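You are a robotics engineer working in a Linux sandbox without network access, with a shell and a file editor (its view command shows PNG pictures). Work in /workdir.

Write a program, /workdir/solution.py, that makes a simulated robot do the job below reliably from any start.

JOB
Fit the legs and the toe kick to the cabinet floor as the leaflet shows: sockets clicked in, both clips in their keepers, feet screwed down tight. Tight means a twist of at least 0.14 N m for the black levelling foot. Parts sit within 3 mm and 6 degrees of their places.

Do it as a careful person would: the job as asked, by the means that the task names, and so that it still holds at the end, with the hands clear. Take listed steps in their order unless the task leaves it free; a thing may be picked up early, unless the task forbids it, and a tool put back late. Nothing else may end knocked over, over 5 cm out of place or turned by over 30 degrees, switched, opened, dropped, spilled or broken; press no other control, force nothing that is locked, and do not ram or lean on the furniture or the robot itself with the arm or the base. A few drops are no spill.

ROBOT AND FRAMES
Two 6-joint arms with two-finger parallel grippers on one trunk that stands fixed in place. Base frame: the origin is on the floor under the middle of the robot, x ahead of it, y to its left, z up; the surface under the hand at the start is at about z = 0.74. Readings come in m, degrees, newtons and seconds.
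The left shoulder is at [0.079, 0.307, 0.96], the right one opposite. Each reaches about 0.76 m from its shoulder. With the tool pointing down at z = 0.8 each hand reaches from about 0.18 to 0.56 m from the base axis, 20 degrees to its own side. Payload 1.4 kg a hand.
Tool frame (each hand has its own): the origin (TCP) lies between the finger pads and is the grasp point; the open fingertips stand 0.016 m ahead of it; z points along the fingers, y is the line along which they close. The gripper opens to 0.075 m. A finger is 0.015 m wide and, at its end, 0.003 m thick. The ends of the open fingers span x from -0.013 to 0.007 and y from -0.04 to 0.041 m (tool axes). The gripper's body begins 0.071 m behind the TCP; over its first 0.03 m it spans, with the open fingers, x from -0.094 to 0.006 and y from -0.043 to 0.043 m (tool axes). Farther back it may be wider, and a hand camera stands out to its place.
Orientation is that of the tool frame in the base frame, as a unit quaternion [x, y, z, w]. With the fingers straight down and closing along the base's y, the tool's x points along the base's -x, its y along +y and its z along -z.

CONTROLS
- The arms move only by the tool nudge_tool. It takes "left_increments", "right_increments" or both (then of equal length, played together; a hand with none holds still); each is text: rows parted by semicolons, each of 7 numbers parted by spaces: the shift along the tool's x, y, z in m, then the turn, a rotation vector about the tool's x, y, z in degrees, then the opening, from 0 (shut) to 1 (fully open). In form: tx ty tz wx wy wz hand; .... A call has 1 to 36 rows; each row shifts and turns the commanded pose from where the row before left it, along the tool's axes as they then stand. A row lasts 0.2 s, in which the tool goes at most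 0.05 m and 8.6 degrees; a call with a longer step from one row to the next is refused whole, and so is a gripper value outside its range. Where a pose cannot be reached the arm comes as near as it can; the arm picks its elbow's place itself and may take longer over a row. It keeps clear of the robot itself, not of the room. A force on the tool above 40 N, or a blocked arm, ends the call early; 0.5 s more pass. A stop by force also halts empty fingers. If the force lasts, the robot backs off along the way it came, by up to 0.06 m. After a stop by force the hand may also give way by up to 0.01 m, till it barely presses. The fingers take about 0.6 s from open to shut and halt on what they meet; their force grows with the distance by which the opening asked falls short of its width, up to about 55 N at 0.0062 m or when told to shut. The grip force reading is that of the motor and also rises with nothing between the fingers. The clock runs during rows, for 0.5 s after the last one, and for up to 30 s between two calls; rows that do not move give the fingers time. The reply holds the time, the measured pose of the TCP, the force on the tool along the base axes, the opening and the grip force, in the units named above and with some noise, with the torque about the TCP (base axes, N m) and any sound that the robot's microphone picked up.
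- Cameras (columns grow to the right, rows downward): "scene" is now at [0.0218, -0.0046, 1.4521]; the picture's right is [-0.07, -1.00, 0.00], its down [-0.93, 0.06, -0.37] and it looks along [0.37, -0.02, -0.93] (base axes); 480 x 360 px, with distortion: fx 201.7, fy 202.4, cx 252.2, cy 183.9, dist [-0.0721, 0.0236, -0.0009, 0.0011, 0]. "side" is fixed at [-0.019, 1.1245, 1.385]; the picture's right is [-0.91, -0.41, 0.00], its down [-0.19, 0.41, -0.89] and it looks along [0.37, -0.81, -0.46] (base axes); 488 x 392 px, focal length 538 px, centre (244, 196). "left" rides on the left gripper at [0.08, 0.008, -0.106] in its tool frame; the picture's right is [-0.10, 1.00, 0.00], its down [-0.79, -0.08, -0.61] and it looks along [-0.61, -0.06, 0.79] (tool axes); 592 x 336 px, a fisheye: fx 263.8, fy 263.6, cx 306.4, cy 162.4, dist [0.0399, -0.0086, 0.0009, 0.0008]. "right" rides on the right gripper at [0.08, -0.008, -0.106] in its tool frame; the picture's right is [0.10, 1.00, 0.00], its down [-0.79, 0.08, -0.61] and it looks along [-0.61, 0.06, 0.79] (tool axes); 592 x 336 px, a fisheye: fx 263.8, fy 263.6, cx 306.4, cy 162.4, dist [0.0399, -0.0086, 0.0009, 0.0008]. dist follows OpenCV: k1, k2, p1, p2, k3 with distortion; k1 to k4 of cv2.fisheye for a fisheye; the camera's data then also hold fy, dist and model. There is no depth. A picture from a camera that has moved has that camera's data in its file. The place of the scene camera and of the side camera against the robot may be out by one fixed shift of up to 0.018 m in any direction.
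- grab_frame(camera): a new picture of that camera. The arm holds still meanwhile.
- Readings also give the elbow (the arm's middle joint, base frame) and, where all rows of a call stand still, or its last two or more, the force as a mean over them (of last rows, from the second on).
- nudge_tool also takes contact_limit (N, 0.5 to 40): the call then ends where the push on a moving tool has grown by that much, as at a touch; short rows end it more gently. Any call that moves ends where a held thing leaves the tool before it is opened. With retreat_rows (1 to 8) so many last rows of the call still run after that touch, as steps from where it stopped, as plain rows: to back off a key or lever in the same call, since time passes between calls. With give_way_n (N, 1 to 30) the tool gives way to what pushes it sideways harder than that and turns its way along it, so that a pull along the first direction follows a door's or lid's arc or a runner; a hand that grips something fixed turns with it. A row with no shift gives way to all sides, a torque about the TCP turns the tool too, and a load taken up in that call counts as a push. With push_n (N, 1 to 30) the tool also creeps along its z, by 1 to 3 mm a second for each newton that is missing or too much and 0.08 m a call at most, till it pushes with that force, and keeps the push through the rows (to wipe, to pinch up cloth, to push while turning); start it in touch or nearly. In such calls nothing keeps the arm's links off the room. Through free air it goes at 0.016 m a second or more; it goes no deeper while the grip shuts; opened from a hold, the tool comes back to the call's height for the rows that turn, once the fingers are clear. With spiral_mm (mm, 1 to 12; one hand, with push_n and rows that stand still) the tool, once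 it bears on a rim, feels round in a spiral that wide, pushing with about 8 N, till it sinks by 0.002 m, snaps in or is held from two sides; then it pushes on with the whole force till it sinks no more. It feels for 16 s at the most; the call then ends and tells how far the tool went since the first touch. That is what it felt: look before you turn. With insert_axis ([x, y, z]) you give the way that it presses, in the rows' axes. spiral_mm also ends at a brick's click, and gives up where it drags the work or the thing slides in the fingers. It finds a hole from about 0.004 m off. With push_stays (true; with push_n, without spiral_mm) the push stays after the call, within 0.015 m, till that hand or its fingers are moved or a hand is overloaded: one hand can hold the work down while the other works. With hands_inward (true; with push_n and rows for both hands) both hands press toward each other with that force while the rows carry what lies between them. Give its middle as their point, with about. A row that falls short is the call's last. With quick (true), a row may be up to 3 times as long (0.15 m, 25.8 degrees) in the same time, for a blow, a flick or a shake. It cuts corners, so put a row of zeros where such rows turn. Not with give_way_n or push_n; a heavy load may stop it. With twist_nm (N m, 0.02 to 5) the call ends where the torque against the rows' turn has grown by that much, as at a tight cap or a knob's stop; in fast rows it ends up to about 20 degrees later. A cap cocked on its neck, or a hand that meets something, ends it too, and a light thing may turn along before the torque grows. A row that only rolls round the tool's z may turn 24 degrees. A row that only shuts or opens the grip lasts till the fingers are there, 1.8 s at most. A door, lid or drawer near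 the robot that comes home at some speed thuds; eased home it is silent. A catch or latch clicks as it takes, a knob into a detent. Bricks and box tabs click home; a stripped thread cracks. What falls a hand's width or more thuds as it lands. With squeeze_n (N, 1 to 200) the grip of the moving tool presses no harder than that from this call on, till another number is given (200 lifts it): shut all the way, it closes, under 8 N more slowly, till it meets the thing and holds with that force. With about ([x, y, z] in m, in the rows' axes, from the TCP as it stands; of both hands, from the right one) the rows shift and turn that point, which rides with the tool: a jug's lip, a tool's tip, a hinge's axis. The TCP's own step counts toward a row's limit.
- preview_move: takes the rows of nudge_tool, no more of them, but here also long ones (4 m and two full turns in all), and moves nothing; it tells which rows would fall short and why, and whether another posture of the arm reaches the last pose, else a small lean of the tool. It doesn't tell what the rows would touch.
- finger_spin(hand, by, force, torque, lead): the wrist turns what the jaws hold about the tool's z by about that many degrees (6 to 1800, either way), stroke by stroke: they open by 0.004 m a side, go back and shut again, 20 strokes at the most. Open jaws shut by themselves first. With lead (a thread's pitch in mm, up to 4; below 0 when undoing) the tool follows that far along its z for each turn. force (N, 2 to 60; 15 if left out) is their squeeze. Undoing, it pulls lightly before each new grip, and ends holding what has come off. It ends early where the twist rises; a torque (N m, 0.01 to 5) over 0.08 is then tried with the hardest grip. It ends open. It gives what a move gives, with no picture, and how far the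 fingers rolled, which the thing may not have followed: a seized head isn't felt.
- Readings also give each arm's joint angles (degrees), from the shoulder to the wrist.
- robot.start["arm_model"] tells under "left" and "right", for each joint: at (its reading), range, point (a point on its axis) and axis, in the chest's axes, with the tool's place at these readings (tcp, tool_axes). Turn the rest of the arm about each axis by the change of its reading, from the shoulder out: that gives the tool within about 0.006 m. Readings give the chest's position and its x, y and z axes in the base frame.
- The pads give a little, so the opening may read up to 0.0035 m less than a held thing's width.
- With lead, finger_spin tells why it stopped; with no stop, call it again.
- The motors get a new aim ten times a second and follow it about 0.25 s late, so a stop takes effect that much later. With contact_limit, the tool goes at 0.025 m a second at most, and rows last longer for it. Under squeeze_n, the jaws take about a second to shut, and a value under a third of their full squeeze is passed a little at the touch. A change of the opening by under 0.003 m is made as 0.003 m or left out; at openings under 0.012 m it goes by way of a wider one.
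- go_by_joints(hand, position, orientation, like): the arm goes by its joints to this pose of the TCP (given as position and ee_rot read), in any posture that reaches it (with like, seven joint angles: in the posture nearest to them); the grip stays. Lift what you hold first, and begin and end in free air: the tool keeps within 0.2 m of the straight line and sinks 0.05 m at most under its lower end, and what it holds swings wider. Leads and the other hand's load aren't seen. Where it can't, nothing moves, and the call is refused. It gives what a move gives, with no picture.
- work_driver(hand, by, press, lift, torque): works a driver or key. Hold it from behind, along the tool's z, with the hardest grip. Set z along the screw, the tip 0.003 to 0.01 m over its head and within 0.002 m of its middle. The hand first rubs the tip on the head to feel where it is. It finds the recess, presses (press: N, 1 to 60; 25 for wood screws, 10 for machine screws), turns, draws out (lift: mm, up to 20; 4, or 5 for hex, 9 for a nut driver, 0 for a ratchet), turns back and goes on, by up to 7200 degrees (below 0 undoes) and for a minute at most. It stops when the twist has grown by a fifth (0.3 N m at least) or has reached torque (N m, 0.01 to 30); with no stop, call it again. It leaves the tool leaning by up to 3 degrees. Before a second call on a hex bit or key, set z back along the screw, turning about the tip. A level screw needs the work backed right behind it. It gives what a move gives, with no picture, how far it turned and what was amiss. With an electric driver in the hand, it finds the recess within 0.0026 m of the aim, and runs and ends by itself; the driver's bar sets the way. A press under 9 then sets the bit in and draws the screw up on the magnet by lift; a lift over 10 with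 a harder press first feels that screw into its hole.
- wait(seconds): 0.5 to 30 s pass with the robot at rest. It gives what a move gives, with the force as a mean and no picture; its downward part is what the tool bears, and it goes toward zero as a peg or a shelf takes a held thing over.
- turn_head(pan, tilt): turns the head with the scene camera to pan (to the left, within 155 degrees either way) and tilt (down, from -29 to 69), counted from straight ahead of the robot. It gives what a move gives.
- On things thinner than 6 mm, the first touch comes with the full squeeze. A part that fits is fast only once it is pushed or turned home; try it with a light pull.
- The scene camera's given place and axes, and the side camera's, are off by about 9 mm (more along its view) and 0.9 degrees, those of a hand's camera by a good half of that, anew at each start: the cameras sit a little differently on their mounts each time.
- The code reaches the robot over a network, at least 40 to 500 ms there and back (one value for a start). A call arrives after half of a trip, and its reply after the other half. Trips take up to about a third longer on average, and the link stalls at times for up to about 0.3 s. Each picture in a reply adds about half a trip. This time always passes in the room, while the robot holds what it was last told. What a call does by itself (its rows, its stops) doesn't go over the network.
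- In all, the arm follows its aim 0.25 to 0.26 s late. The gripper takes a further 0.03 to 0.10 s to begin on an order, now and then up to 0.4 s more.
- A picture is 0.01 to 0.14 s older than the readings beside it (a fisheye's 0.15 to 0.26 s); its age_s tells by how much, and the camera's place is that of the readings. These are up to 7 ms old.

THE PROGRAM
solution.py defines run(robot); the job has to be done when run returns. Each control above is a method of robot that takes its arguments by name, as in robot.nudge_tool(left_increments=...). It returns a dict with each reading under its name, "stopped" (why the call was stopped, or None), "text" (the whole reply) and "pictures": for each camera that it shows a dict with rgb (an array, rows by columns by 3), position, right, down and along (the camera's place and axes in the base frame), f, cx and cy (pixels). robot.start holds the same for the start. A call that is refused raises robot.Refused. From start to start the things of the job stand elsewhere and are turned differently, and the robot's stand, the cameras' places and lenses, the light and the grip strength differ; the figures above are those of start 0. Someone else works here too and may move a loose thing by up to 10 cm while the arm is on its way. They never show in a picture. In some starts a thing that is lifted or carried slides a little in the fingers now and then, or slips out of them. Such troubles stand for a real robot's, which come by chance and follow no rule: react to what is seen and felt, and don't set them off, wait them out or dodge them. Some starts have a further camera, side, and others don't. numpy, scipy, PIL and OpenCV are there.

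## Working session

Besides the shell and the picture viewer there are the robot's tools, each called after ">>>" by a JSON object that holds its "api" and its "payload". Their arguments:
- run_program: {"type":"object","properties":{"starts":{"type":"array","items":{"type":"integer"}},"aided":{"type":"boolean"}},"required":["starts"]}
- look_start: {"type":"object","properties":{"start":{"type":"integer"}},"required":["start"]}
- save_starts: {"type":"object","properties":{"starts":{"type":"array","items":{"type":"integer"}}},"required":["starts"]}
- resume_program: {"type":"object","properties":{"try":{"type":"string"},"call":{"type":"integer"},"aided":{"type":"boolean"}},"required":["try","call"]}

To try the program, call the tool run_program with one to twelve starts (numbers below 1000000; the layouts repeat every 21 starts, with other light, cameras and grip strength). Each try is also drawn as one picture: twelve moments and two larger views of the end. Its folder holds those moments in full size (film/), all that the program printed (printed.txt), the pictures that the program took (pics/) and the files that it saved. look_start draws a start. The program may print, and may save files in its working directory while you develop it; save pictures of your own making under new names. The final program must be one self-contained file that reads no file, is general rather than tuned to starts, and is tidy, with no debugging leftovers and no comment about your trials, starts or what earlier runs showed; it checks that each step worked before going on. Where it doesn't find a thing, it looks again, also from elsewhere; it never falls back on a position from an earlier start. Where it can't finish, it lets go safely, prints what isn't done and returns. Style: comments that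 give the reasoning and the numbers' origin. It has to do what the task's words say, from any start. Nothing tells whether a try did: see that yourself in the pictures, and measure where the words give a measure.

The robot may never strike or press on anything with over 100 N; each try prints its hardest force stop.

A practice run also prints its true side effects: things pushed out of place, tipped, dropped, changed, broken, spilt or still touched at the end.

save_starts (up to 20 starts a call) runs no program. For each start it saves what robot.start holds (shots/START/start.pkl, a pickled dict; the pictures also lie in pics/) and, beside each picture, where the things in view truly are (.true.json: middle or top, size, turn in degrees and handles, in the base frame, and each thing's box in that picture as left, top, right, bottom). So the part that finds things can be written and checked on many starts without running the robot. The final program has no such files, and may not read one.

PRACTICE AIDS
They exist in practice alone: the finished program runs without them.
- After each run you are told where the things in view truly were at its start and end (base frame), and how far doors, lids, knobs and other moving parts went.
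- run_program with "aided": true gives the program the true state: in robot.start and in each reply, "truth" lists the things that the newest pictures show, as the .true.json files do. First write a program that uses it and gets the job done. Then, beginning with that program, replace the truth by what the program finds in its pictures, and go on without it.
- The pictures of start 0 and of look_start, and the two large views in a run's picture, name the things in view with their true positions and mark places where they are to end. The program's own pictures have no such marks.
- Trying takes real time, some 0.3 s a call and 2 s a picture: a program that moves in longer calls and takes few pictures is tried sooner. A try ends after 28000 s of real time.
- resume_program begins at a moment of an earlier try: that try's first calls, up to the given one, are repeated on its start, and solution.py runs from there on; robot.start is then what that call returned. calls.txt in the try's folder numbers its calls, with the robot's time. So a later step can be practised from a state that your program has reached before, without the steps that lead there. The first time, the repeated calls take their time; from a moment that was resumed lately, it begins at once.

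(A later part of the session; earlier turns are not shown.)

```bash
cd /workdir; wc -l src/*; cat build.py; cat hooks.py; cat src/p1_geometry.py
```

```text
   192 src/p1_geometry.py
   188 src/p2_shapes.py
   312 src/p3_vision.py
   142 src/p4_kinds.py
   478 src/p5_world.py
   211 src/p6_arm.py
   110 src/p7_survey.py
   140 src/p8_plan.py
   431 src/p9_job.py
  2204 total
import glob,sys
src=''.join(open(f).read() for f in sorted(glob.glob('/workdir/src/p*.py')))
open('/workdir/core.py','w').write(src)
if len(sys.argv)>1:
    open('/workdir/solution.py','w').write(src if sys.argv[1]=='final' else src+'\n\n'+open('/workdir/hooks.py').read()+'\n'+(open(sys.argv[1]).read() if sys.argv[1]!='dev' else ''))
# ---- development hooks
import time as _time, pickle as _pickle, json as _json, glob as _glob, os as _os, traceback as _tb
np.set_printoptions(precision=1,suppress=True,linewidth=220)
_LOG=open('log.txt','w',buffering=1); _T0=_time.time(); _ST=int(_os.getcwd().split('start')[-1].split('_')[0])
def log(*a): print('%4.0f'%(_time.time()-_T0),*a,file=_LOG)
def kname(n): return [k for k in('socket','foot','clip','board','panel','leg') if k in n][0].replace('board','toe kick')
def yaw(X): return np.degrees(np.arctan2(X[1,0],X[0,0]))
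def fmt(X): return '%s %s'%(np.round(X[:3,3]*1000,1),np.round(np.degrees(Rotation.from_matrix(X[:3,:3]).as_rotvec()),1))
_CENTRE={'socket':5.5,'leg':39,'foot':15.5}
class Dev:
    t=0; truth=[]; pics=0; calls=0; scene=None; last=None
def truth0():
    T={}
    for f in _glob.glob(f'/workdir/shots/{_ST%21}/pics/*.true.json'):
        for t in _json.load(open(f))['things']: T[(t['name'],tuple(t['centre']))]=t
    return list(T.values())
def versus(t,tr):
    if not tr: return '%s %s t%.0f'%(t.kind.name,np.round(t.middle*1000).astype(int),tilt(t.pose))
    u=min(tr,key=lambda u:norm(u['centre']-t.middle)); per=360/len(t.kind.alike); dy=(yaw(t.pose)-u['yaw']+per/2)%per-per/2
    return '%s%s %s y%.0f t%.0f/%d d%.2f'%(t.kind.name,'' if kname(u['name'])==t.kind.name else '!='+kname(u['name']),np.round((t.middle-u['centre'])*1000).astype(int),dy if per>20 else 0,tilt(t.pose),u['tilt'],t.seen_from)
def panel_versus(S,tr):
    for u in tr:
        if 'panel' in u['name']: return 'panel err %s %.1f'%(np.round((S.panel[:3,3]-u['centre'])*1000-[0,0,9],1),(yaw(S.panel)-u['yaw']+180)%360-180)
def draw(v,bodies,s=2):
    im=cv2.resize((255*(v.rgb[:,:,::-1]/255.)**0.7).astype('uint8'),None,fx=s,fy=s,interpolation=cv2.INTER_CUBIC)
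    for i,(sh,X) in enumerate(bodies):
        if sh in (HOUSING,PLATFORM): continue
        for p in Outline(v,sh,X,bodies[:i]+bodies[i+1:],1).uv: cv2.circle(im,tuple(int(a) for a in np.round((p+.5)*s-.5)),int(s>=4),(0,0,255),-1)
    return np.ascontiguousarray(im[::-1,::-1] if v.fisheye else im)
def state(S):
    import copy
    c=S.calibration
    return dict(cal=dict(c.__dict__),mat=S.mat,fixed=S.fixed,mats=dict(S.mats),
      things=[(t.kind.name,t.X,t.cov,t.seen_from,None if t.holder is None else 'panel' if t.holder is c else t.holder.name) for t in S.things],done=[t.done for t in S.things],
      arms={n:{k:v for k,v in a.__dict__.items() if k!='scene'} for n,a in S.arms.items()})
def restore(S,d):
    S.calibration.__dict__.update(d['cal']); S.mat,S.fixed,S.mats=d['mat'],d['fixed'],d['mats']; K={k.name:k for k in(*SMALL_KINDS,BOARDS)}; S.things=[]
    for n,a in d['arms'].items(): S.arms[n].__dict__.update(a)
    for k,X,cov,sf,h in d['things']:
        t=Thing(K[k],X,cov,sf); t.holder=None if h is None else S.calibration if h=='panel' else S.arms[h]; S.things.append(t)
    for t,x in zip(S.things,d.get('done',[])): t.done=x
def dump(o,name):
    import gzip
    with gzip.open(name,'wb',1) as f: _pickle.dump(o,f)
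def undump(name):
    import gzip
    return _pickle.load(gzip.open(name,'rb'))
class Spy:
    def __init__(s,robot): s.r=robot; s.start=robot.start; s.Refused=robot.Refused; Dev.truth=robot.start.get('truth',[])
    def __getattr__(s,name):
        def f(**k):
            r=getattr(s.r,name)(**k); Dev.calls+=1
            if name=='grab_frame': Dev.pic=r['pictures'][k['camera']]; Dev.truth=r.get('truth',[])
            if name!='grab_frame': Dev.t=r.get('t',0)
            extra=[l for l in r['text'].split('\n') if not l.startswith(('t:','left_','right_','left joints','right joints','chest','head pan','stops so far'))]
            if extra and name!='grab_frame': log('  call',Dev.calls,name,{a:b for a,b in k.items() if 'incr' not in a},' | '.join(extra)[:400])
            return r
        return f
def wrap(cls,name):
    def deco(g):
        old=getattr(cls,name); setattr(cls,name,lambda *a,**k:g(old,*a,**k))
    return deco
@wrap(Scene,'picture')
def _(old,S,name):
    v=old(S,name); Dev.pics+=1; v.number=Dev.pics; Dev.scene=S
    d=state(S); d['mat']=d['fixed']=None
    dump(dict(pic=Dev.pic,name=name,state=d,truth=Dev.truth),'v%03d.gz'%Dev.pics); log('picture',Dev.pics,name,'call',Dev.calls); return v
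@wrap(Calibration,'learn')
def _(old,c,predict,view,fit):
    X,cov=c.expect(predict,view); old(c,predict,view,fit)
    log('  learn',predict.__name__,'q%.2f s%.2f n%.0f'%(fit.quality,fit.score,fit.support),fmt(inverse(X)@fit.X),'off',c.offsets(view.name) if view.name in SIDES else '',panel_versus(Dev.scene,Dev.truth) if c.panel is not None else '')
@wrap(Scene,'see')
def _(old,S,view,thing,*a,**k):
    X=thing.pose; r=old(S,view,thing,*a,**k); f=Dev.last
    log('  see',r,'q%.2f s%.2f n%.0f c%.2f'%(f.quality,f.score,f.support,f.colours()[0] if f.support else 0),fmt(inverse(X)@thing.pose),versus(thing,Dev.truth)); return r
@wrap(Scene,'add')
def _(old,S,thing):
    old(S,thing)
    if thing.seen_from<0.6 or thing.kind is BOARDS: log('  add',versus(thing,Dev.truth))
_best_fit=best_fit
def best_fit(*a,**k):
    Dev.last=_best_fit(*a,**k); return Dev.last
def guarded(f):
    def run(robot):
        try: f(Spy(robot))
        except Exception: log(_tb.format_exc()); print(_tb.format_exc()[-300:])
    return run
@wrap(Arm,'settle')
def _(old,A,goal,point=PAD,*a,**k):
    n=Dev.calls; r=old(A,goal,point,*a,**k); o=A.off(goal,point); log('  settle',r,Dev.calls-n,o[:3]*1000,np.degrees(o[3:])); return r
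def _planned(old,S,*a):
    t0=_time.time(); m=old(S,*a); kind=m.thing.kind; hp=lambda M:'lean%.0f room%.0f roll%.0f'%(180-tilt(M),joint_room(m.arm.joints_at(M)),m.arm.joints_at(M)[5])
    log('plan',kind.name,np.round(m.thing.middle*1000).astype(int),m.arm.name,'c%.1f g%d w%.1f'%(m.cost,m.index[1],kind.costs[m.index[1]]),hp(m.pick),'->',hp(m.place),np.round(m.target[:3,3]*1000).astype(int),'final' if m.final else 'STAGE','%.1fs'%(_time.time()-t0)); return m
wrap(Planner,'plan')(_planned); wrap(Planner,'plan_aside')(_planned)
def checkpoint(S,name=''):
    dump(state(S),'cp_%d.gz'%Dev.calls); log('CHECKPOINT',name,Dev.calls)
def resumed(robot,run,call,cls=None):
    S=(cls or Job)(robot); restore(S,undump(f'/workdir/runs/{run}/cp_{call}.gz')); Dev.scene=S; Dev.calls=call; return S
def stat(A,goal,thing,tag):
    o=A.off(goal,thing.X[:3,3]); log(tag,'off',o[:3]*1000,np.degrees(o[3:]),'F',A.force,'w%.1f'%(A.width*1000),'aim-read',(A.aim-A.read_pose)[:3,3]*1000)
def true_in(t,seat):
    P=[u for u in Dev.truth if 'panel' in u['name']]; 
    if not P or not Dev.truth: return 'no truth'
    P=P[0]; u=min(Dev.truth,key=lambda u:norm(u['centre']-t.middle)); S=Dev.scene
    F=shift(np.add(P['centre'],[0,0,.009]))@rot(2,np.clip((yaw(S.panel)-P['yaw']+180)%360-180,-.5,.5)+P['yaw'])@seat
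    c={'socket':(0,0,5.5),'leg':(0,0,39),'foot':(0,0,15.5),'clip':(0,-11,10),'toe kick':(0,4,42.5)}[t.kind.name]; per=360/len(t.kind.alike)
    return 'TRUE %s y%.0f t%d'%(carry(inverse(F),u['centre'])*1000-c,(u['yaw']-yaw(F)+per/2)%per-per/2,u['tilt'])
def rel(t,seat):
    S=Dev.scene; X=min(inverse(S.panel@seat)@t.pose@t.kind.alike,key=lambda X:gap(X,LEVEL)[1]); return fmt(X)+' '+true_in(t,seat)
def seat_of(t): return min(Dev.scene.seats(t.kind),key=lambda X:norm(((Dev.scene.panel@X)[:3,3]-t.pose[:3,3])[:2]))
def read_rel(t): return fmt(min(inverse(Dev.scene.panel@seat_of(t))@t.pose@t.kind.alike,key=lambda X:gap(X,LEVEL)[1]))
@wrap(Arm,'work')
def _(old,A,*a,**k):
    r=old(A,*a,**k); log('>>   work',Dev.calls,read_rel(A.load) if A.load else '','F',A.force,'T',np.round(r[A.name+'_ft_torque'],2).tolist(),'w%.1f'%(A.width*1000)); return r
@wrap(Job,'watch')
def _(old,S,t):
    try: return old(S,t)
    finally: log('>> watch',Dev.pics,'q%.2f'%Dev.last.quality,rel(t,seat_of(t)))
@wrap(Job,'lower')
def _(old,S,t,most):
    A=t.holder; o=A.send; z=[]
    def send(*a,**k):
        r=o(*a,**k); z.append((round(A.pose[2,3]*1000,1),round(A.force[2],1))); return r
    A.send=send; old(S,t,most); del A.send; log('>> lower',' '.join('%.1f:%.1f'%p for p in z),read_rel(t))
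@wrap(Job,'step')
def _(old,S,kind,seat):
    checkpoint(S); log('== STEP',kind.name,np.round((S.panel@seat)[:2,3]*1000),'call',Dev.calls,'t%.0f'%Dev.t,'cpu%.0f'%_time.process_time()); old(S,kind,seat)
    t=S.in_seat(kind,seat); log('== result',kind.name,t and t.done,t and rel(t,seat))
@wrap(Job,'note')
def _(old,S,trouble):
    log('!! TROUBLE',trouble,'call',Dev.calls,'pic',Dev.pics,' '.join(f.name for f in _tb.extract_tb(trouble.__traceback__) if f.name not in('_','<lambda>','_planned'))); checkpoint(S); old(S,trouble)
    Dev.troubles=getattr(Dev,'troubles',0)+1
    if Dev.troubles>=MAX_TROUBLES: raise RuntimeError('too many troubles')
MAX_TROUBLES=7
@wrap(Job,'begin')
def _(old,S):
    old(S); tr=truth0(); dump(state(S),'survey.gz'); log('== survey',panel_versus(S,tr),len(S.things),[k.name for k in S.missing()],'; '.join(versus(t,tr) for t in S.things))
@wrap(Job,'stroke')
def _(old,S,sweep,h):
    r=old(S,sweep,h); log('>> stroke',sweep.arm.name,sweep.headings[[0,-1]],'lean%.0f'%(180-tilt(sweep.grasp)),r[0],'%.0f h%.1f'%(r[1],r[2]*1000)); return r
@wrap(Job,'measure')
def _(old,S,t,v):
    r=old(S,t,v); log('>> measure',Dev.pics,r,'q%.2f'%Dev.last.quality,rel(t,seat_of(t))); return r
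@wrap(Job,'check_board')
def _(old,S,t,seat):
    old(S,t,seat); log('>> check_board',t.done,rel(t,seat))
@wrap(Job,'grasp')
def _(old,S,m,*a):
    old(S,m,*a); log('>> grasped',m.thing.kind.name,'w%.1f'%(m.arm.width*1000),'call',Dev.calls)
_run=run
run=guarded(_run)
def go_on(robot,name,call):
    S=resumed(robot,name,call); S.work()
    for arm in S.arms.values(): arm.park()
"""Fit sockets, legs, toe kick, clips and feet to a cabinet floor panel.

The joints are soft and their readings are off by degrees, while the fits leave a millimetre or
two. So every pose that matters is measured in a hand camera, by laying the outline of a solid
model on the picture: the part before it is taken, the part in the fingers, and its seat. The
panel, whose holes make a good target, calibrates arms and cameras as the work goes on.

Lengths are in metres, angles in degrees (twists: radians), poses are 4 x 4 matrices.
"""
import copy
import itertools

import cv2
import numpy as np
from scipy.spatial import ConvexHull, cKDTree
from scipy.spatial.transform import Rotation

cv2.setNumThreads(1)

TABLE = 0.74
UP = np.array([0.0, 0.0, 1.0])


class Trouble(Exception):
    """A step went wrong; the message says what was seen or felt."""


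# ---------------------------------------------------------------------------------- geometry

def mm(*values):
    return np.array(values, float) / 1000


def norm(v):
    return np.linalg.norm(v, axis=-1)


def unit(v):
    return v / (norm(v)[..., None] + 1e-12)


def shift(p):
    p = np.asarray(p, float)
    M = np.tile(np.eye(4), p.shape[:-1] + (1, 1))
    M[..., :3, 3] = p
    return M


def rot(axis, degrees):
    """Turn about the x, y or z axis (0, 1, 2); an array of angles gives a stack."""
    a = np.radians(degrees)
    i, j = (axis + 1) % 3, (axis + 2) % 3
    M = np.tile(np.eye(4), np.shape(a) + (1, 1))
    M[..., i, i] = M[..., j, j] = np.cos(a)
    M[..., j, i] = np.sin(a)
    M[..., i, j] = -np.sin(a)
    return M


def inverse(M):
    N = np.array(M)
    N[..., :3, :3] = np.swapaxes(M[..., :3, :3], -1, -2)
    N[..., :3, 3] = -(N[..., :3, :3] @ M[..., :3, 3:])[..., 0]
    return N


def carry(M, points):
    """Points of frame M in M's parent frame; a stack of poses gives a stack of clouds."""
    moved = np.asarray(points) @ np.swapaxes(M[..., :3, :3], -1, -2)
    return moved + (M[:3, 3] if M.ndim == 2 else M[..., None, :3, 3])


def twist(d):
    """The pose of a small motion: three shifts, then a rotation vector."""
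    M = shift(d[:3])
    M[:3, :3] = cv2.Rodrigues(np.array(d[3:], float))[0]
    return M


def untwist(M):
    return np.r_[M[:3, 3], Rotation.from_matrix(M[:3, :3]).as_rotvec()]


def gap(A, B):
    """Distance and angle between two poses."""
    d = untwist(inverse(A) @ B)
    return norm(d[:3]), np.degrees(norm(d[3:]))


def between(A, B, count):
    """Poses on the straight way from A to B, without A."""
    d = untwist(inverse(A) @ B)
    return [A @ twist(d * k / count) for k in range(1, count + 1)]


def spread(millimetres, degrees):
    """Covariance of a twist from its standard deviations."""
    return np.diag(np.r_[np.broadcast_to(millimetres, 3) / 1000,
                         np.radians(np.broadcast_to(degrees, 3))] ** 2)


def spread_in(cov, X):
    """The covariance of a frame's twist, as that of a body fixed at X in this frame."""
    N = inverse(X)
    A = np.kron(np.eye(2), N[:3, :3])
    A[:3, 3:] = np.cross(N[:3, 3], N[:3, :3].T).T
    return A @ cov @ A.T


def upright(X):
    """The level frame at X's origin that has the base's axes, seen from X."""
    return inverse(X) @ shift(X[:3, 3])


def tilt(X):
    return np.degrees(np.arccos(np.clip(X[..., 2, 2], -1, 1)))


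# -------------------------------------------------------------------------------- kinematics
# Link lengths and ranges are those of robot.start["arm_model"]. The six joints that move are
# counted alike for both arms: azimuth, shoulder, elbow, wrist pitch, wrist yaw and roll.

SIDES = {"left": 1, "right": -1}
UPPER_ARM, FOREARM, WRIST_LINK = 0.264, np.hypot(0.245, 0.06), 0.074
ELBOW_KINK = np.degrees(np.arctan2(0.06, 0.245))
WRIST_TO_TCP = np.array([0.044, 0.0, 0.1663])
JOINT_LOW = np.array([-148, -88, ELBOW_KINK, -88, -88, -118])
JOINT_HIGH = np.array([148, 118, 175, 88, 88, 118])
DOWN = rot(1, 180)


def shoulder(side):
    return np.array([0.06, 0.3 * side, 0.96])


def hand_pose(point, heading, pitch):
    """Tool at a point, fingers down and then swung up by pitch toward the heading."""
    return shift(point) @ rot(2, heading) @ rot(1, -np.asarray(pitch)) @ DOWN


def arm_chain(side, q):
    """Elbow, wrist pitch axis, wrist centre and tool pose for joint angles q."""
    q = np.asarray(q, float)
    pitch = 180 - q[..., 1:4].sum(-1)
    a = np.radians(np.stack([q[..., 1], q[..., 1] + q[..., 2] - ELBOW_KINK, 180 - pitch], -1))
    links = np.array([UPPER_ARM, FOREARM, WRIST_LINK])
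    out, up = 0.02 + np.cumsum(links * np.sin(a), -1), np.cumsum(links * np.cos(a), -1)
    azimuth = np.radians(q[..., :1])
    points = shoulder(side) + np.stack([out * np.cos(azimuth), out * np.sin(azimuth), up], -1)
    tool = (shift(points[..., 2, :]) @ rot(2, q[..., 0]) @ rot(1, -pitch) @ rot(0, q[..., 4])
            @ rot(2, q[..., 5]) @ DOWN @ shift(WRIST_TO_TCP))
    return points, tool


def tool_at(side, q):
    return arm_chain(side, q)[1]


def joints_for(side, M):
    """Elbow-up joint angles for tool poses; the elbow reads under its range when out of reach."""
    R = M[..., :3, :3]
    w = M[..., :3, 3] - R @ WRIST_TO_TCP - shoulder(side)
    azimuth = np.arctan2(w[..., 1], w[..., 0])
    c, s = np.cos(azimuth)[..., None], np.sin(azimuth)[..., None]
    ahead, across = c * R[..., 0, :] + s * R[..., 1, :], c * R[..., 1, :] - s * R[..., 0, :]
    pitch = np.arctan2(ahead[..., 2], -R[..., 2, 2])
    out = norm(w[..., :2]) - 0.02 - WRIST_LINK * np.sin(pitch)
    up = w[..., 2] + WRIST_LINK * np.cos(pitch)
    cosine = (out ** 2 + up ** 2 - UPPER_ARM ** 2 - FOREARM ** 2) / (2 * UPPER_ARM * FOREARM)
    bend = np.arccos(np.clip(cosine, -1, 1))
    lift = np.arctan2(out, up) - np.arctan2(FOREARM * np.sin(bend),
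                                            UPPER_ARM + FOREARM * np.cos(bend))
    elbow = bend + np.radians(ELBOW_KINK) - np.maximum(cosine - 1, 0)
    return np.degrees(np.stack([azimuth, lift, elbow, np.pi - pitch - lift - elbow,
                                np.arcsin(np.clip(across[..., 2], -1, 1)),
                                np.arctan2(-across[..., 0], across[..., 1])], -1))


def joint_room(q):
    """Degrees to the nearest end of a range. The last degrees of the elbow add no reach,
    so they count less."""
    room = np.minimum(q - JOINT_LOW, JOINT_HIGH - q)
    return (room * [1, 1, 0.4, 1, 1, 1]).min(-1)


def jacobian(side, q, point):
    """Shift of a point of the tool and turn of the tool (base axes) for a radian of each joint."""
    M = tool_at(side, q)
    moved = tool_at(side, q + np.degrees(1e-5) * np.eye(6))
    turned = moved[:, :3, :3] @ M[:3, :3].T
    return np.vstack([(carry(moved, [point])[:, 0] - carry(M, point)).T,
                      turned[:, 2, 1], turned[:, 0, 2], turned[:, 1, 0]]) / 1e-5
```

```bash
cd /workdir; cat src/p2_shapes.py src/p3_vision.py
```

```text
# ------------------------------------------------------------------------------------ solids
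# Each solid can be hit by rays and can list the edges that it shows to an eye.

MAT, WOOD, BLACK, GREY, BLUE, BROWN, WHITE, FINGER = range(8)


def line(a, b, step):
    count = max(1, int(norm(b - a) / step))
    return a + np.outer((np.arange(count) + 0.5) / count, b - a), np.tile(unit(b - a), (count, 1))


def circle(centre, radius, step, u=np.eye(3)[0], v=np.eye(3)[1]):
    a = np.linspace(0, 2 * np.pi, max(12, int(2 * np.pi * radius / step)), endpoint=False)[:, None]
    return centre + radius * (np.cos(a) * u + np.sin(a) * v), np.cos(a) * v - np.sin(a) * u


class Convex:
    def __init__(self, corners, stuff):
        hull = ConvexHull(corners)
        faces = hull.equations
        self.stuff = stuff
        self.planes = faces[np.unique(faces.round(5) + 0.0, axis=0, return_index=True)[1]]
        self.lines = [corners[np.intersect1d(hull.simplices[i], hull.simplices[j])]
                      for i in range(len(faces)) for j in hull.neighbors[i]
                      if i < j and faces[i, :3] @ faces[j, :3] < 0.97]
        # Points along the edges too, as the fisheye bends long ones.
        self.points = np.vstack([corners] + [line(a, b, 0.03)[0] for a, b in self.lines])

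    def hit(self, eye, rays):
        slope = rays @ self.planes[:, :3].T
        slope[np.abs(slope) < 1e-9] = 1e-9
        t = -(self.planes[:, :3] @ eye + self.planes[:, 3]) / slope
        entries = np.where(slope < 0, t, -np.inf)
        entry = entries.max(1)
        struck = (entry > 0) & (entry < np.where(slope > 0, t, np.inf).min(1))
        return np.where(struck, entry, np.inf), self.planes[entries.argmax(1), :3]

    def edges(self, eye, step):
        return [line(a, b, step) for a, b in self.lines]


def box(x, y, z, stuff):
    """A box between pairs of bounds in mm."""
    return Convex(mm(*itertools.product(x, y, z)), stuff)


class Tube:
    """An upright cylinder, perhaps with a bore (mm)."""

    def __init__(self, xy, radius, z, stuff, bore=0):
        self.centre, self.z, self.stuff = mm(*xy, 0), mm(*z), stuff
        self.radius, self.bore = mm(radius, bore)
        self.points = np.vstack([circle(self.centre + h * UP, self.radius, 0.007)[0]
                                 for h in self.z])

    def hit(self, eye, rays):
        eye = eye - self.centre
        t = (self.z[int(eye[2] > self.z[1])] - eye[2]) / (rays[:, 2] + 1e-12)
        off = norm(eye[:2] + t[:, None] * rays[:, :2])
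        t = np.where((t > 0) & (off <= self.radius) & (off >= self.bore), t, np.inf)
        normal = np.tile(np.sign(eye[2] - self.z[1]) * UP, (len(rays), 1))
        a, b = (rays[:, :2] ** 2).sum(1) + 1e-12, rays[:, :2] @ eye[:2]
        for radius, side in ((self.radius, -1), (self.bore, 1))[:1 + (self.bore > 0)]:
            square = b * b - a * (eye[:2] @ eye[:2] - radius ** 2)
            wall = (side * np.sqrt(np.maximum(square, 0)) - b) / a
            p = eye + wall[:, None] * rays
            m = (square > 0) & (wall > 0) & (wall < t) & (p[:, 2] >= self.z[0]) \
                & (p[:, 2] <= self.z[1])
            t[m], normal[m] = wall[m], -side * p[m] * [1, 1, 0] / radius
        return t, normal

    def edges(self, eye, step):
        ends = self.centre + np.outer(self.z, UP)
        if self.z[1] - self.z[0] < 0.001:
            return [circle(ends[1], self.radius, step)]
        found = [circle(end, self.radius, step) for end in ends]
        if self.bore:
            found += [circle(end, self.bore, step) for end in ends]
        v = (eye - self.centre)[:2]
        if norm(v) > self.radius:
            for a in np.arctan2(v[1], v[0]) + np.array([1, -1]) * np.arccos(self.radius / norm(v)):
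                found.append(line(*(ends + self.radius * np.array([np.cos(a), np.sin(a), 0])), step))
        return found


class Ball:
    def __init__(self, centre, radius, stuff):
        self.centre, self.radius, self.stuff = mm(*centre), radius / 1000, stuff
        self.points = self.centre + self.radius * np.vstack([np.eye(3), -np.eye(3)])

    def hit(self, eye, rays):
        eye = eye - self.centre
        b = rays @ eye
        square = b * b - eye @ eye + self.radius ** 2
        t = -b - np.sqrt(np.maximum(square, 0))
        return np.where((square > 0) & (t > 0), t, np.inf), (eye + t[:, None] * rays) / self.radius

    def edges(self, eye, step):
        w = unit(eye - self.centre)
        u = unit(np.cross(w, [0.01, 0.02, 1]))
        return [circle(self.centre, self.radius, step, u, np.cross(w, u))]


class Shape:
    """Solids that belong together. Looks gives how far each colour class speaks for it."""

    def __init__(self, solids, looks):
        self.solids = solids
        self.looks = np.array([looks.get(k, 0) for k in range(FINGER)], np.float32)
        self.points = np.vstack([s.points for s in solids])
        self.middle = (self.points.min(0) + self.points.max(0)) / 2
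        self.radius = norm(self.points - self.middle).max()


def cast(bodies, rays):
    """Distance, stuff, body number and normal of what rays from the origin meet first."""
    depth, normal = np.full(len(rays), 9.0), -rays
    stuff, who = np.full(len(rays), MAT), np.full(len(rays), -1)
    for i, (shape, X) in enumerate(bodies):
        c = carry(X, shape.middle)
        near = np.flatnonzero(c @ c - np.maximum(rays @ c, 0) ** 2 < shape.radius ** 2
                              if c @ c > shape.radius ** 2 else np.ones(len(rays)))
        if len(near):
            eye, local = inverse(X)[:3, 3], rays[near] @ X[:3, :3]
            for solid in shape.solids:
                t, n = solid.hit(eye, local)
                m = t < depth[near]
                j = near[m]
                depth[j], stuff[j], who[j], normal[j] = t[m], solid.stuff, i, n[m] @ X[:3, :3].T
    return depth, stuff, who, normal


# ------------------------------------------------------------------------------------- parts
# Sizes in mm, measured in close pictures. Origins: the panel's top, the underside of the
# socket's plate, and the lower end of leg, foot, clip and board, each as it is when fitted.

PANEL_THICKNESS = 0.018
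SOCKET_PLACES = [(x, y) for y in (80, -45) for x in (-130, 130)]
DARK = {BLACK: 1, BROWN: 0.7, GREY: 0.6}

# The long edge on the toe kick's side has a dark band.
PANEL = Shape([box((-190, 190), (-119.5, 120), (-18, 0), WOOD),
               box((-190, 190), (-120, -119.5), (-18, -0.05), BLACK)]
              + [Tube((x + peg, y), 4.5, (-0.5, 0.05), BLACK)
                 for x, y in SOCKET_PLACES for peg in (-24, 24)], {WOOD: 1})
SOCKET = Shape([box((-34.8, 34.8), (-21.8, 21.8), (0, 4.5), BLACK)]
               + [box(*sides[::order], (4.5, 22), BLACK) for order in (1, -1)
                  for sides in (((-21, 21), (13.2, 21)), ((-21, 21), (-21, -13.2)))]
               + [Tube((x, 0), 4, (-7, 0), BLACK) for x in (-24, 24)]
               + [Ball((x, 0, -7), 4, BLACK) for x in (-24, 24)], DARK)
LEG = Shape([box((-11, 11), (-11, 11), (0, 16), GREY), Tube((0, 0), 15.9, (16, 77.7), GREY, 10.4)],
            {GREY: 1, BLACK: 0.6, WHITE: 0.3})
FOOT = Shape([Tube((0, 0), 9.3, (0, 17.5), BLACK), Tube((0, 0), 23.3, (17.5, 31.3), BLACK)], DARK)
CLIP = Shape([Tube((0, 0), 21.3, (0, 20), BLUE, 16.5), box((-10.2, 10.2), (-42.8, -18), (15.5, 20), BLUE),
              box((-10.2, 10.2), (-42.8, -38.5), (0, 15.5), BLUE)], {BLUE: 1})
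# Brown front and top, bare back with a loop, the keeper, for each front leg.
BOARD = Shape([box((-190, 190), (-7.3, 7.8), (0, 84.5), WOOD),
               box((-190, 190), (-7.8, -7.3), (0, 85), BROWN),
               box((-190, 190), (-7.8, 7.8), (84.5, 85), BROWN)]
              + [box(np.add(x, span), y, (18, 32), BLACK) for x in (-130, 130)
                 for span, y in (((-14, 14), (7.8, 10.5)), ((-14, 14), (18, 20.5)),
                                 ((-14, -11.5), (8, 20)), ((11.5, 14), (8, 20)))],
              {BROWN: 1, BLACK: 0.8, WOOD: 1})

# A finger is a wedge: (z, back x, front x, thickness) of its sections, in the tool frame.
FINGER_SECTIONS = [(16.5, 2, 4, 3.4), (12.5, -9.5, 4.4, 3.8), (-13, -26, 7, 6.5),
                   (-45, -47, 10.3, 16), (-57, -62, 11.5, 20), (-66, -92, 12, 21)]


def finger(side, sections):
    rings = [[(x, side * y, z) for x in (back, front) for y in (0, thick)]
             for z, back, front, thick in sections]
    return [Convex(mm(*itertools.chain(*rings[k:k + 3])), FINGER)
            for k in range(0, len(rings) - 1, 2)]


HAND_LOOKS = {BLACK: 1, GREY: 1, BROWN: 0.7}
FINGERS = {side: Shape(finger(side, FINGER_SECTIONS[:5]), HAND_LOOKS) for side in (1, -1)}
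# Wider than the real housing: what lies near its outline is left out of all fits.
HOUSING = Shape([box((-94, 14), (-68, 68), (-130, -53), FINGER)], HAND_LOOKS)


def finger_pair(width):
    """Both fingers as one shape, to find the camera's place on its mount."""
    return Shape([Convex(s.points + [0, side * width / 2, 0], FINGER)
                  for side in FINGERS for s in FINGERS[side].solids], HAND_LOOKS)


# ---------------------------------------------------------------------------------- pictures
# A tone is log brightness, log red/green and log blue/green. Counted from the tone of the
# green mat it hardly changes with light or camera. Middle and width of each class, measured:

TONES = np.array([[0, 0, 0], [0.45, 0.29, -0.18], [-0.85, 0.115, 0.135], [0, 0.11, 0.14],
                  [-0.4, -0.33, 0.52], [-0.5, 0.24, 0.11], [0.9, 0.13, 0.12], [-0.5, 0.115, 0.135]])
TONE_WIDTHS = np.array([[0.5, 0.05, 0.05], [0.5, 0.06, 0.08], [0.4, 0.05, 0.05], [0.35, 0.05, 0.05],
                        [0.7, 0.14, 0.13], [0.45, 0.05, 0.05], [0.3, 0.05, 0.06]])
# Colour differences are small but steady, so they weigh more in an edge than brightness.
TONE_WEIGHT = np.array([1, 2.5, 2], np.float32)
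# Blur and rounded edges make every part look smaller by so many pixels all round.
ROUNDED = 0.35


def lookup(image, uv):
    """The image's values at an array of points."""
    flat = uv.reshape(-1, 2).astype(np.float32)
    rows = np.vstack([flat, np.zeros((-len(flat) % 512, 2), np.float32)]).reshape(-1, 512, 2)
    values = cv2.remap(image, rows, None, cv2.INTER_LINEAR, borderMode=cv2.BORDER_REPLICATE)
    return values.reshape((-1,) + image.shape[2:])[:len(flat)].reshape(uv.shape[:-1] + image.shape[2:])


def disc(radius):
    return cv2.getStructuringElement(cv2.MORPH_ELLIPSE, (2 * radius + 1,) * 2)


class View:
    """A picture with its lens. Given is the camera's pose as told, pose as calibrated."""

    def __init__(self, picture, mat=None):
        self.rgb = picture["rgb"].astype(np.float32)
        self.size = np.array(self.rgb.shape[1::-1])
        self.focal = np.array([picture["f"], picture.get("fy", picture["f"])])
        self.centre = np.array([picture["cx"], picture["cy"]])
        self.fisheye = picture.get("model") == "fisheye"
        self.dist = np.array(picture.get("dist", np.zeros(5)), float)
        u, _, vt = np.linalg.svd(np.c_[picture["right"], picture["down"], picture["along"]])
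        self.given = shift(picture["position"])
        self.given[:3, :3] = u @ vt
        self.pose = self.given

        logs = np.log(cv2.GaussianBlur(self.rgb, (0, 0), 0.6) + 8)
        tone = np.stack([logs.mean(-1), logs[..., 0] - logs[..., 1], logs[..., 2] - logs[..., 1]], -1)
        self.tone = tone * TONE_WEIGHT
        tone[..., 1:] = cv2.GaussianBlur(tone[..., 1:], (0, 0), 0.7)
        red, blue = tone[::3, ::3, 1], tone[::3, ::3, 2]
        green = (red + blue < -0.14) & (np.abs(red - blue) < 0.22)
        # Close to the panel too little of the mat shows; then the camera's last value serves.
        self.mat = np.median(tone[::3, ::3][green], 0) if mat is None or green.mean() > 0.06 else mat
        tone -= self.mat
        odds = np.stack([-((tone - t.astype(np.float32)) ** 2) @ (0.5 / w ** 2).astype(np.float32)
                         for t, w in zip(TONES, TONE_WIDTHS)])
        odds = np.exp(np.maximum(odds - odds.max(0), -30))
        self.classes = odds / odds.sum(0)
        self.cache = {}

    def likeness(self, shape):
        return np.tensordot(shape.looks, self.classes, 1)

    def layers(self, shape, blur):
        """Tone, and likeness to the shape's colour as a fourth layer."""
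        key = (shape.looks.tobytes(), blur)
        if key not in self.cache:
            self.cache[key] = (cv2.GaussianBlur(self.layers(shape, 0), (0, 0), blur) if blur
                               else np.dstack([self.tone, self.likeness(shape)]))
        return self.cache[key]

    def pixels(self, points):
        """Where points of the camera's frame show."""
        k, xy = self.dist, points[..., :2]
        if self.fisheye:
            r = norm(xy) + 1e-12
            a = np.arctan2(r, points[..., 2])
            flat = xy * (a * np.polyval([*k[3::-1], 1], np.minimum(a * a, 2)) / r)[..., None]
        else:
            xy = xy / np.maximum(points[..., 2:], 0.05)
            r2 = np.minimum((xy ** 2).sum(-1, keepdims=True), 2.5)
            flat = xy * (np.polyval([k[4], k[1], k[0], 1], r2) + 2 * xy @ k[[3, 2], None]) \
                + r2 * k[[3, 2]]
        return flat * self.focal + self.centre

    def rays(self, uv):
        """Unit rays through pixels, in the camera's frame."""
        wanted = (uv - self.centre) / self.focal
        flat = wanted
        for _ in range(6):
            r = norm(flat)[..., None] + 1e-12
            ray = np.concatenate([flat * np.sin(r) / r, np.cos(r)] if self.fisheye
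                                 else [flat, np.ones_like(r)], -1)
            flat = flat + wanted - (self.pixels(ray) - self.centre) / self.focal
        return unit(ray)

    def show(self, points):
        """Where points of the base frame show."""
        return self.pixels(carry(inverse(self.pose), points))

    def on_level(self, uv, z):
        """Where the rays through pixels meet a level plane."""
        rays = self.rays(uv) @ self.pose[:3, :3].T
        return self.pose[:3, 3] + rays * (z - self.pose[2, 3]) / np.minimum(rays[..., 2:], -0.02)

    def inside(self, uv, margin=4):
        within = np.all((uv > margin) & (uv < self.size - 1 - margin), -1)
        # The fisheye's picture circle ends about 290 px from its centre.
        return within & (norm(uv - self.centre) < 289 - margin) if self.fisheye else within

    def silhouette(self, shape, X, corner=(0, 0), size=None):
        """Mask of a shape at X (camera frame), in the whole picture or a window of it."""
        mask = np.zeros(tuple(self.size if size is None else size)[::-1], np.uint8)
        for solid in shape.solids:
            points = carry(X, solid.points)
            uv = self.pixels(points[points[:, 2] > 0]) - corner
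            if len(uv) > 2:
                cv2.fillConvexPoly(mask, cv2.convexHull(np.round(uv * 8).astype(np.int32)), 1, shift=3)
        return mask

    def cover(self, bodies, margin):
        """Mask of what the bodies cover, with a margin of some pixels."""
        if "rays" not in self.cache:
            self.cache["rays"] = self.rays(np.dstack(np.meshgrid(*(np.arange(0.5, n, 2) for n in self.size))))
        rays = self.cache["rays"]
        mask = np.uint8(cast(bodies, rays.reshape(-1, 3))[2] >= 0).reshape(rays.shape[:2])
        return cv2.dilate(np.kron(mask, np.ones((2, 2), np.uint8)), disc(margin)) > 0


class Outline:
    """Points on the edges that a shape at X (camera frame) shows among other bodies."""

    def __init__(self, view, shape, X, others, clear):
        R, eye = X[:3, :3], inverse(X)[:3, 3]
        step = max(2 * norm(carry(X, shape.middle)) / view.focal[0], shape.radius / 70)
        runs = [run for solid in shape.solids for run in solid.edges(eye, step)]
        local, tangent = (np.vstack(part) for part in zip(*runs))
        points = carry(X, local)
        uv = view.pixels(points)
        m = view.inside(uv) & (points[:, 2] > 0.02)
        local, tangent, points, uv = local[m], tangent[m], points[m], uv[m]
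        along = (view.pixels(points + 1e-4 * tangent @ R.T) - uv) / 1e-4
        weight = np.minimum(norm(along) * step / 2, 2)
        along = unit(along)
        across = along[:, ::-1] * [1, -1]

        # A ray just to either side tells whether the edge is seen, and what meets there.
        rays = view.rays(np.vstack([uv + across / 4, uv - across / 4]))
        depth, stuff, who, normal = (a.reshape((2, len(uv)) + a.shape[1:])
                                     for a in cast([(shape, X), *others], rays))
        distance = norm(points)
        pixel = distance / view.focal[0]
        same = stuff[0] == stuff[1]
        seen = (depth.min(0) > distance - 4 * pixel) \
            & ((who == 0) & (np.abs(depth - distance) < 6 * pixel)).any(0) \
            & ~(same & ((normal[0] * normal[1]).sum(-1) > 0.9) & (np.ptp(depth, axis=0) < 0.004))
        # What stands in front is not known exactly, so keep some pixels clear of it.
        k = np.flatnonzero(seen)
        around = np.vstack([uv[k] + clear * v[k] for v in (across, -across, along, -along)])
        seen[k] = cast(others, view.rays(around))[0].reshape(4, -1).min(0) > distance[k] - 0.004

        # Against the unknown background the shape's own colour has to end; between two known
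        # stuffs the tone has to step their way; at a crease any step will do, but counts less.
        contrast = (TONES[stuff[0]] - TONES[stuff[1]]) * TONE_WEIGHT
        self.inward = ((who[1] < 0).astype(float) - (who[0] < 0))[seen]
        self.own = ((who[0] == 0).astype(float) - (who[1] == 0))[seen]
        self.signed = (norm(contrast) > 0.55)[seen] & (self.inward == 0)
        self.contrast = unit(contrast)[seen]
        self.weight = weight[seen] * np.where(self.signed | (self.inward != 0), 1, 0.4)
        self.uv, self.across, self.local = uv[seen], across[seen], local[seen]
        # How each point moves in the picture with a twist of the shape.
        slide = np.stack([view.pixels(points[seen] + 1e-5 * axis) - self.uv for axis in R.T], -1) / 1e-5
        self.motion = np.concatenate([slide, np.cross(self.local[:, None], slide)], -1)
        self.normal_motion = np.einsum("ni,nik->nk", self.across, self.motion)

    def evidence(self, steps, some=slice(None)):
        """How well steps of the four layers, across the edge, suit the points."""
        size = norm(steps[..., :3])
        signed = 1.5 * (steps[..., :3] * self.contrast[some]).sum(-1) - 0.5 * size
        inward = self.inward[some]
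        return np.where(inward != 0, size * np.clip(3 * steps[..., 3] * inward, 0, 1),
                        np.where(self.signed[some], np.maximum(signed, 0), size))

    def snap(self, view, shape, reach):
        """Offset to the best edge within reach of each point, and its strength from 0 to 1."""
        at = np.arange(-reach - 1, reach + 1.01, 0.25)
        uv = self.uv + at[:, None, None] * self.across
        along = self.across[:, ::-1] * [1, -1]

        def steps(image):
            profile = sum(lookup(image, uv + k * along) for k in (-1, 0, 1)) / 3
            return profile[8:] - profile[:-8]

        at, e = at[4:-4, None], self.evidence(steps(view.layers(shape, 0)))
        peak = np.zeros(e.shape, bool)
        peak[1:-1] = (e[1:-1] >= e[:-2]) & (e[1:-1] > e[2:])
        value = peak * e / (e + 0.15) * np.exp(-0.5 * (at / reach) ** 2)
        best = value.argmax(0), np.arange(len(self.uv))
        # The logarithm pulls an edge to its dark side, so the place comes from plain values.
        plain = steps(view.rgb)
        plain = (plain * unit(plain[best])).sum(-1) * (np.abs(at - at[best[0], 0]) < 1.01)
        top = np.maximum(plain - 0.7 * plain.max(0), 0) + 1e-9
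        offset = (top * at).sum(0) / top.sum(0) - ROUNDED * self.own
        return offset, (value[best] > 0) * e[best] ** 2 / (e[best] ** 2 + 0.012)


class Fit:
    """The pose X (camera frame) near a guess at which a shape's outline suits the picture.

    Quality is the share of the outline that lies on edges, support that share's length in
    points, info the inverse covariance that the picture alone gives.
    """

    def __init__(self, view, shape, guess, cov, others=(), clear=2, seed=0):
        self.view, self.shape, self.guess, self.others, self.clear = view, shape, guess, others, clear
        values, vectors = np.linalg.eigh(cov)
        # The search runs in z, which is counted in standard deviations of the guess.
        self.scale = vectors * np.sqrt(np.maximum(values, 0))
        self.quality = self.support = self.score = 0
        self.info = np.zeros((6, 6))
        if self.move(np.zeros(6)) and self.search(np.random.default_rng(seed)):
            self.refine()

    def move(self, z):
        self.z, self.X = z, self.guess @ twist(self.scale @ z)
        self.outline = Outline(self.view, self.shape, self.X, self.others, self.clear)
        return len(self.outline.uv) >= 10

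    def search(self, rng):
        """Random search, coarse to fine, on ever less blurred pictures."""
        o = self.outline
        moves = o.normal_motion @ self.scale
        values, axes = np.linalg.eigh(moves.T @ (moves * o.weight[:, None]) / o.weight.sum())
        pixels = np.sqrt(np.maximum(values, 1e-9))
        reach, count = 1.3 * pixels[-1], 800
        while reach > 1:
            o = self.outline
            blur = float(np.clip(np.round(reach / 2) / 2, 1, 4))
            image = self.view.layers(self.shape, blur)
            some = slice(None, None, 1 + len(o.uv) // 150)
            motion, side = (o.motion[some] @ self.scale).reshape(-1, 6).T, blur * o.across[some]

            def value(dz):
                uv = o.uv[some] + (dz @ motion).reshape(len(dz), -1, 2)
                e = o.evidence(lookup(image, uv + side) - lookup(image, uv - side), some)
                return (e / (e + 0.25)) @ o.weight[some] / o.weight[some].sum() \
                    - 0.004 * ((self.z + dz) ** 2).sum(1)

            width = np.minimum(1.2, reach / pixels) * (pixels > blur / 2)
            tries = np.vstack([np.zeros(6), rng.normal(size=(count, 6)) * width @ axes.T])
            for narrow in (1, 0.5):
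                best = tries[np.argsort(-value(tries))[:6]]
                near = rng.normal(size=(180, 6)) * np.minimum(width, narrow * blur / pixels) @ axes.T
                tries = np.vstack([best, np.repeat(best, 30, 0) + near])
            if not self.move(self.z + tries[value(tries).argmax()]):
                return False
            reach, count = reach / 3, 250
        return True

    def refine(self):
        """Robust least squares on the distances to the nearest edges."""
        for reach in (2.5, 1.75, 1.75):
            o = self.outline
            offset, strength = o.snap(self.view, self.shape, reach)
            moves, dz = o.normal_motion @ self.scale, np.zeros(6)
            for width in (1.5, 1, 0.7, 0.7):
                w = 1.5 * o.weight * strength / (1 + ((offset - moves @ dz) / width) ** 2) ** 2
                dz = np.linalg.solve(moves.T @ (moves * w[:, None]) + np.eye(6),
                                     moves.T @ (w * offset) - self.z)
            if reach < 2 and np.abs(moves @ dz).max() < 0.4:
                self.z = self.z + dz
                self.X = self.guess @ twist(self.scale @ self.z)
                break
            if not self.move(self.z + dz):
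                return
        self.support = o.weight @ (strength * np.exp(-0.5 * ((offset - moves @ dz) / 0.8) ** 2))
        self.quality = self.support / o.weight.sum()
        self.score = self.quality - 0.003 * self.z @ self.z
        self.info = o.normal_motion.T @ (o.normal_motion * w[:, None])

    def colours(self):
        """Of the pixels that the shape should cover: the share that has its colours, the share
        that nothing hides, and how much of their shading its faces explain."""
        view, shape = self.view, self.shape
        uv = np.argwhere(view.silhouette(shape, self.X))[:, ::-1]
        uv = uv[view.inside(uv)]
        uv = uv[::1 + len(uv) // 900]
        rays = view.rays(uv.astype(float))
        depth, stuff, who, normal = cast([(shape, self.X)], rays)
        seen = (who == 0) & (depth < cast(self.others, rays)[0] + 0.002)
        if seen.sum() < 8:
            return 0, 0, 0
        classes, tone = (layer[uv[seen, 1], uv[seen, 0]] for layer in (view.classes.transpose(1, 2, 0), view.tone))
        # Only where the shape has several stuffs does it matter which lies where.
        right = np.where(stuff[seen] == WOOD, classes[:, WOOD] + 0.4 * classes[:, BROWN],
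                         classes @ shape.looks - shape.looks[WOOD] * classes[:, WOOD])
        # Pixels on the outline are mixed with the background and say nothing of the shading.
        pure = (right > 0.9) & (cv2.erode(view.silhouette(shape, self.X), disc(2))[uv[seen, 1], uv[seen, 0]] > 0)
        faces, light = np.c_[normal[seen][pure], np.ones(pure.sum())], tone[pure, 0]
        shading = 1 - (light - faces @ np.linalg.lstsq(faces, light, rcond=None)[0]).var() / (light.var() + 1e-4) \
            if pure.sum() > 30 else 0
        return right.mean(), seen.sum() / (who == 0).sum(), shading

    def narrowed(self, cov):
        """What is left of a covariance after this fit; neighbouring points share their errors."""
        return np.linalg.solve(cov @ self.info / 3 + np.eye(6), cov)


def best_fit(view, shape, guess, cov, others=(), clear=2, enough=0.62):
    """A fit that is repeated with other random draws unless it is plainly good."""
    fits = []
    while len(fits) < 3 and not (fits and max(f.score for f in fits) > enough):
        fits.append(Fit(view, shape, guess, cov, others, clear, seed=len(fits)))
    return max(fits, key=lambda f: f.score)
```

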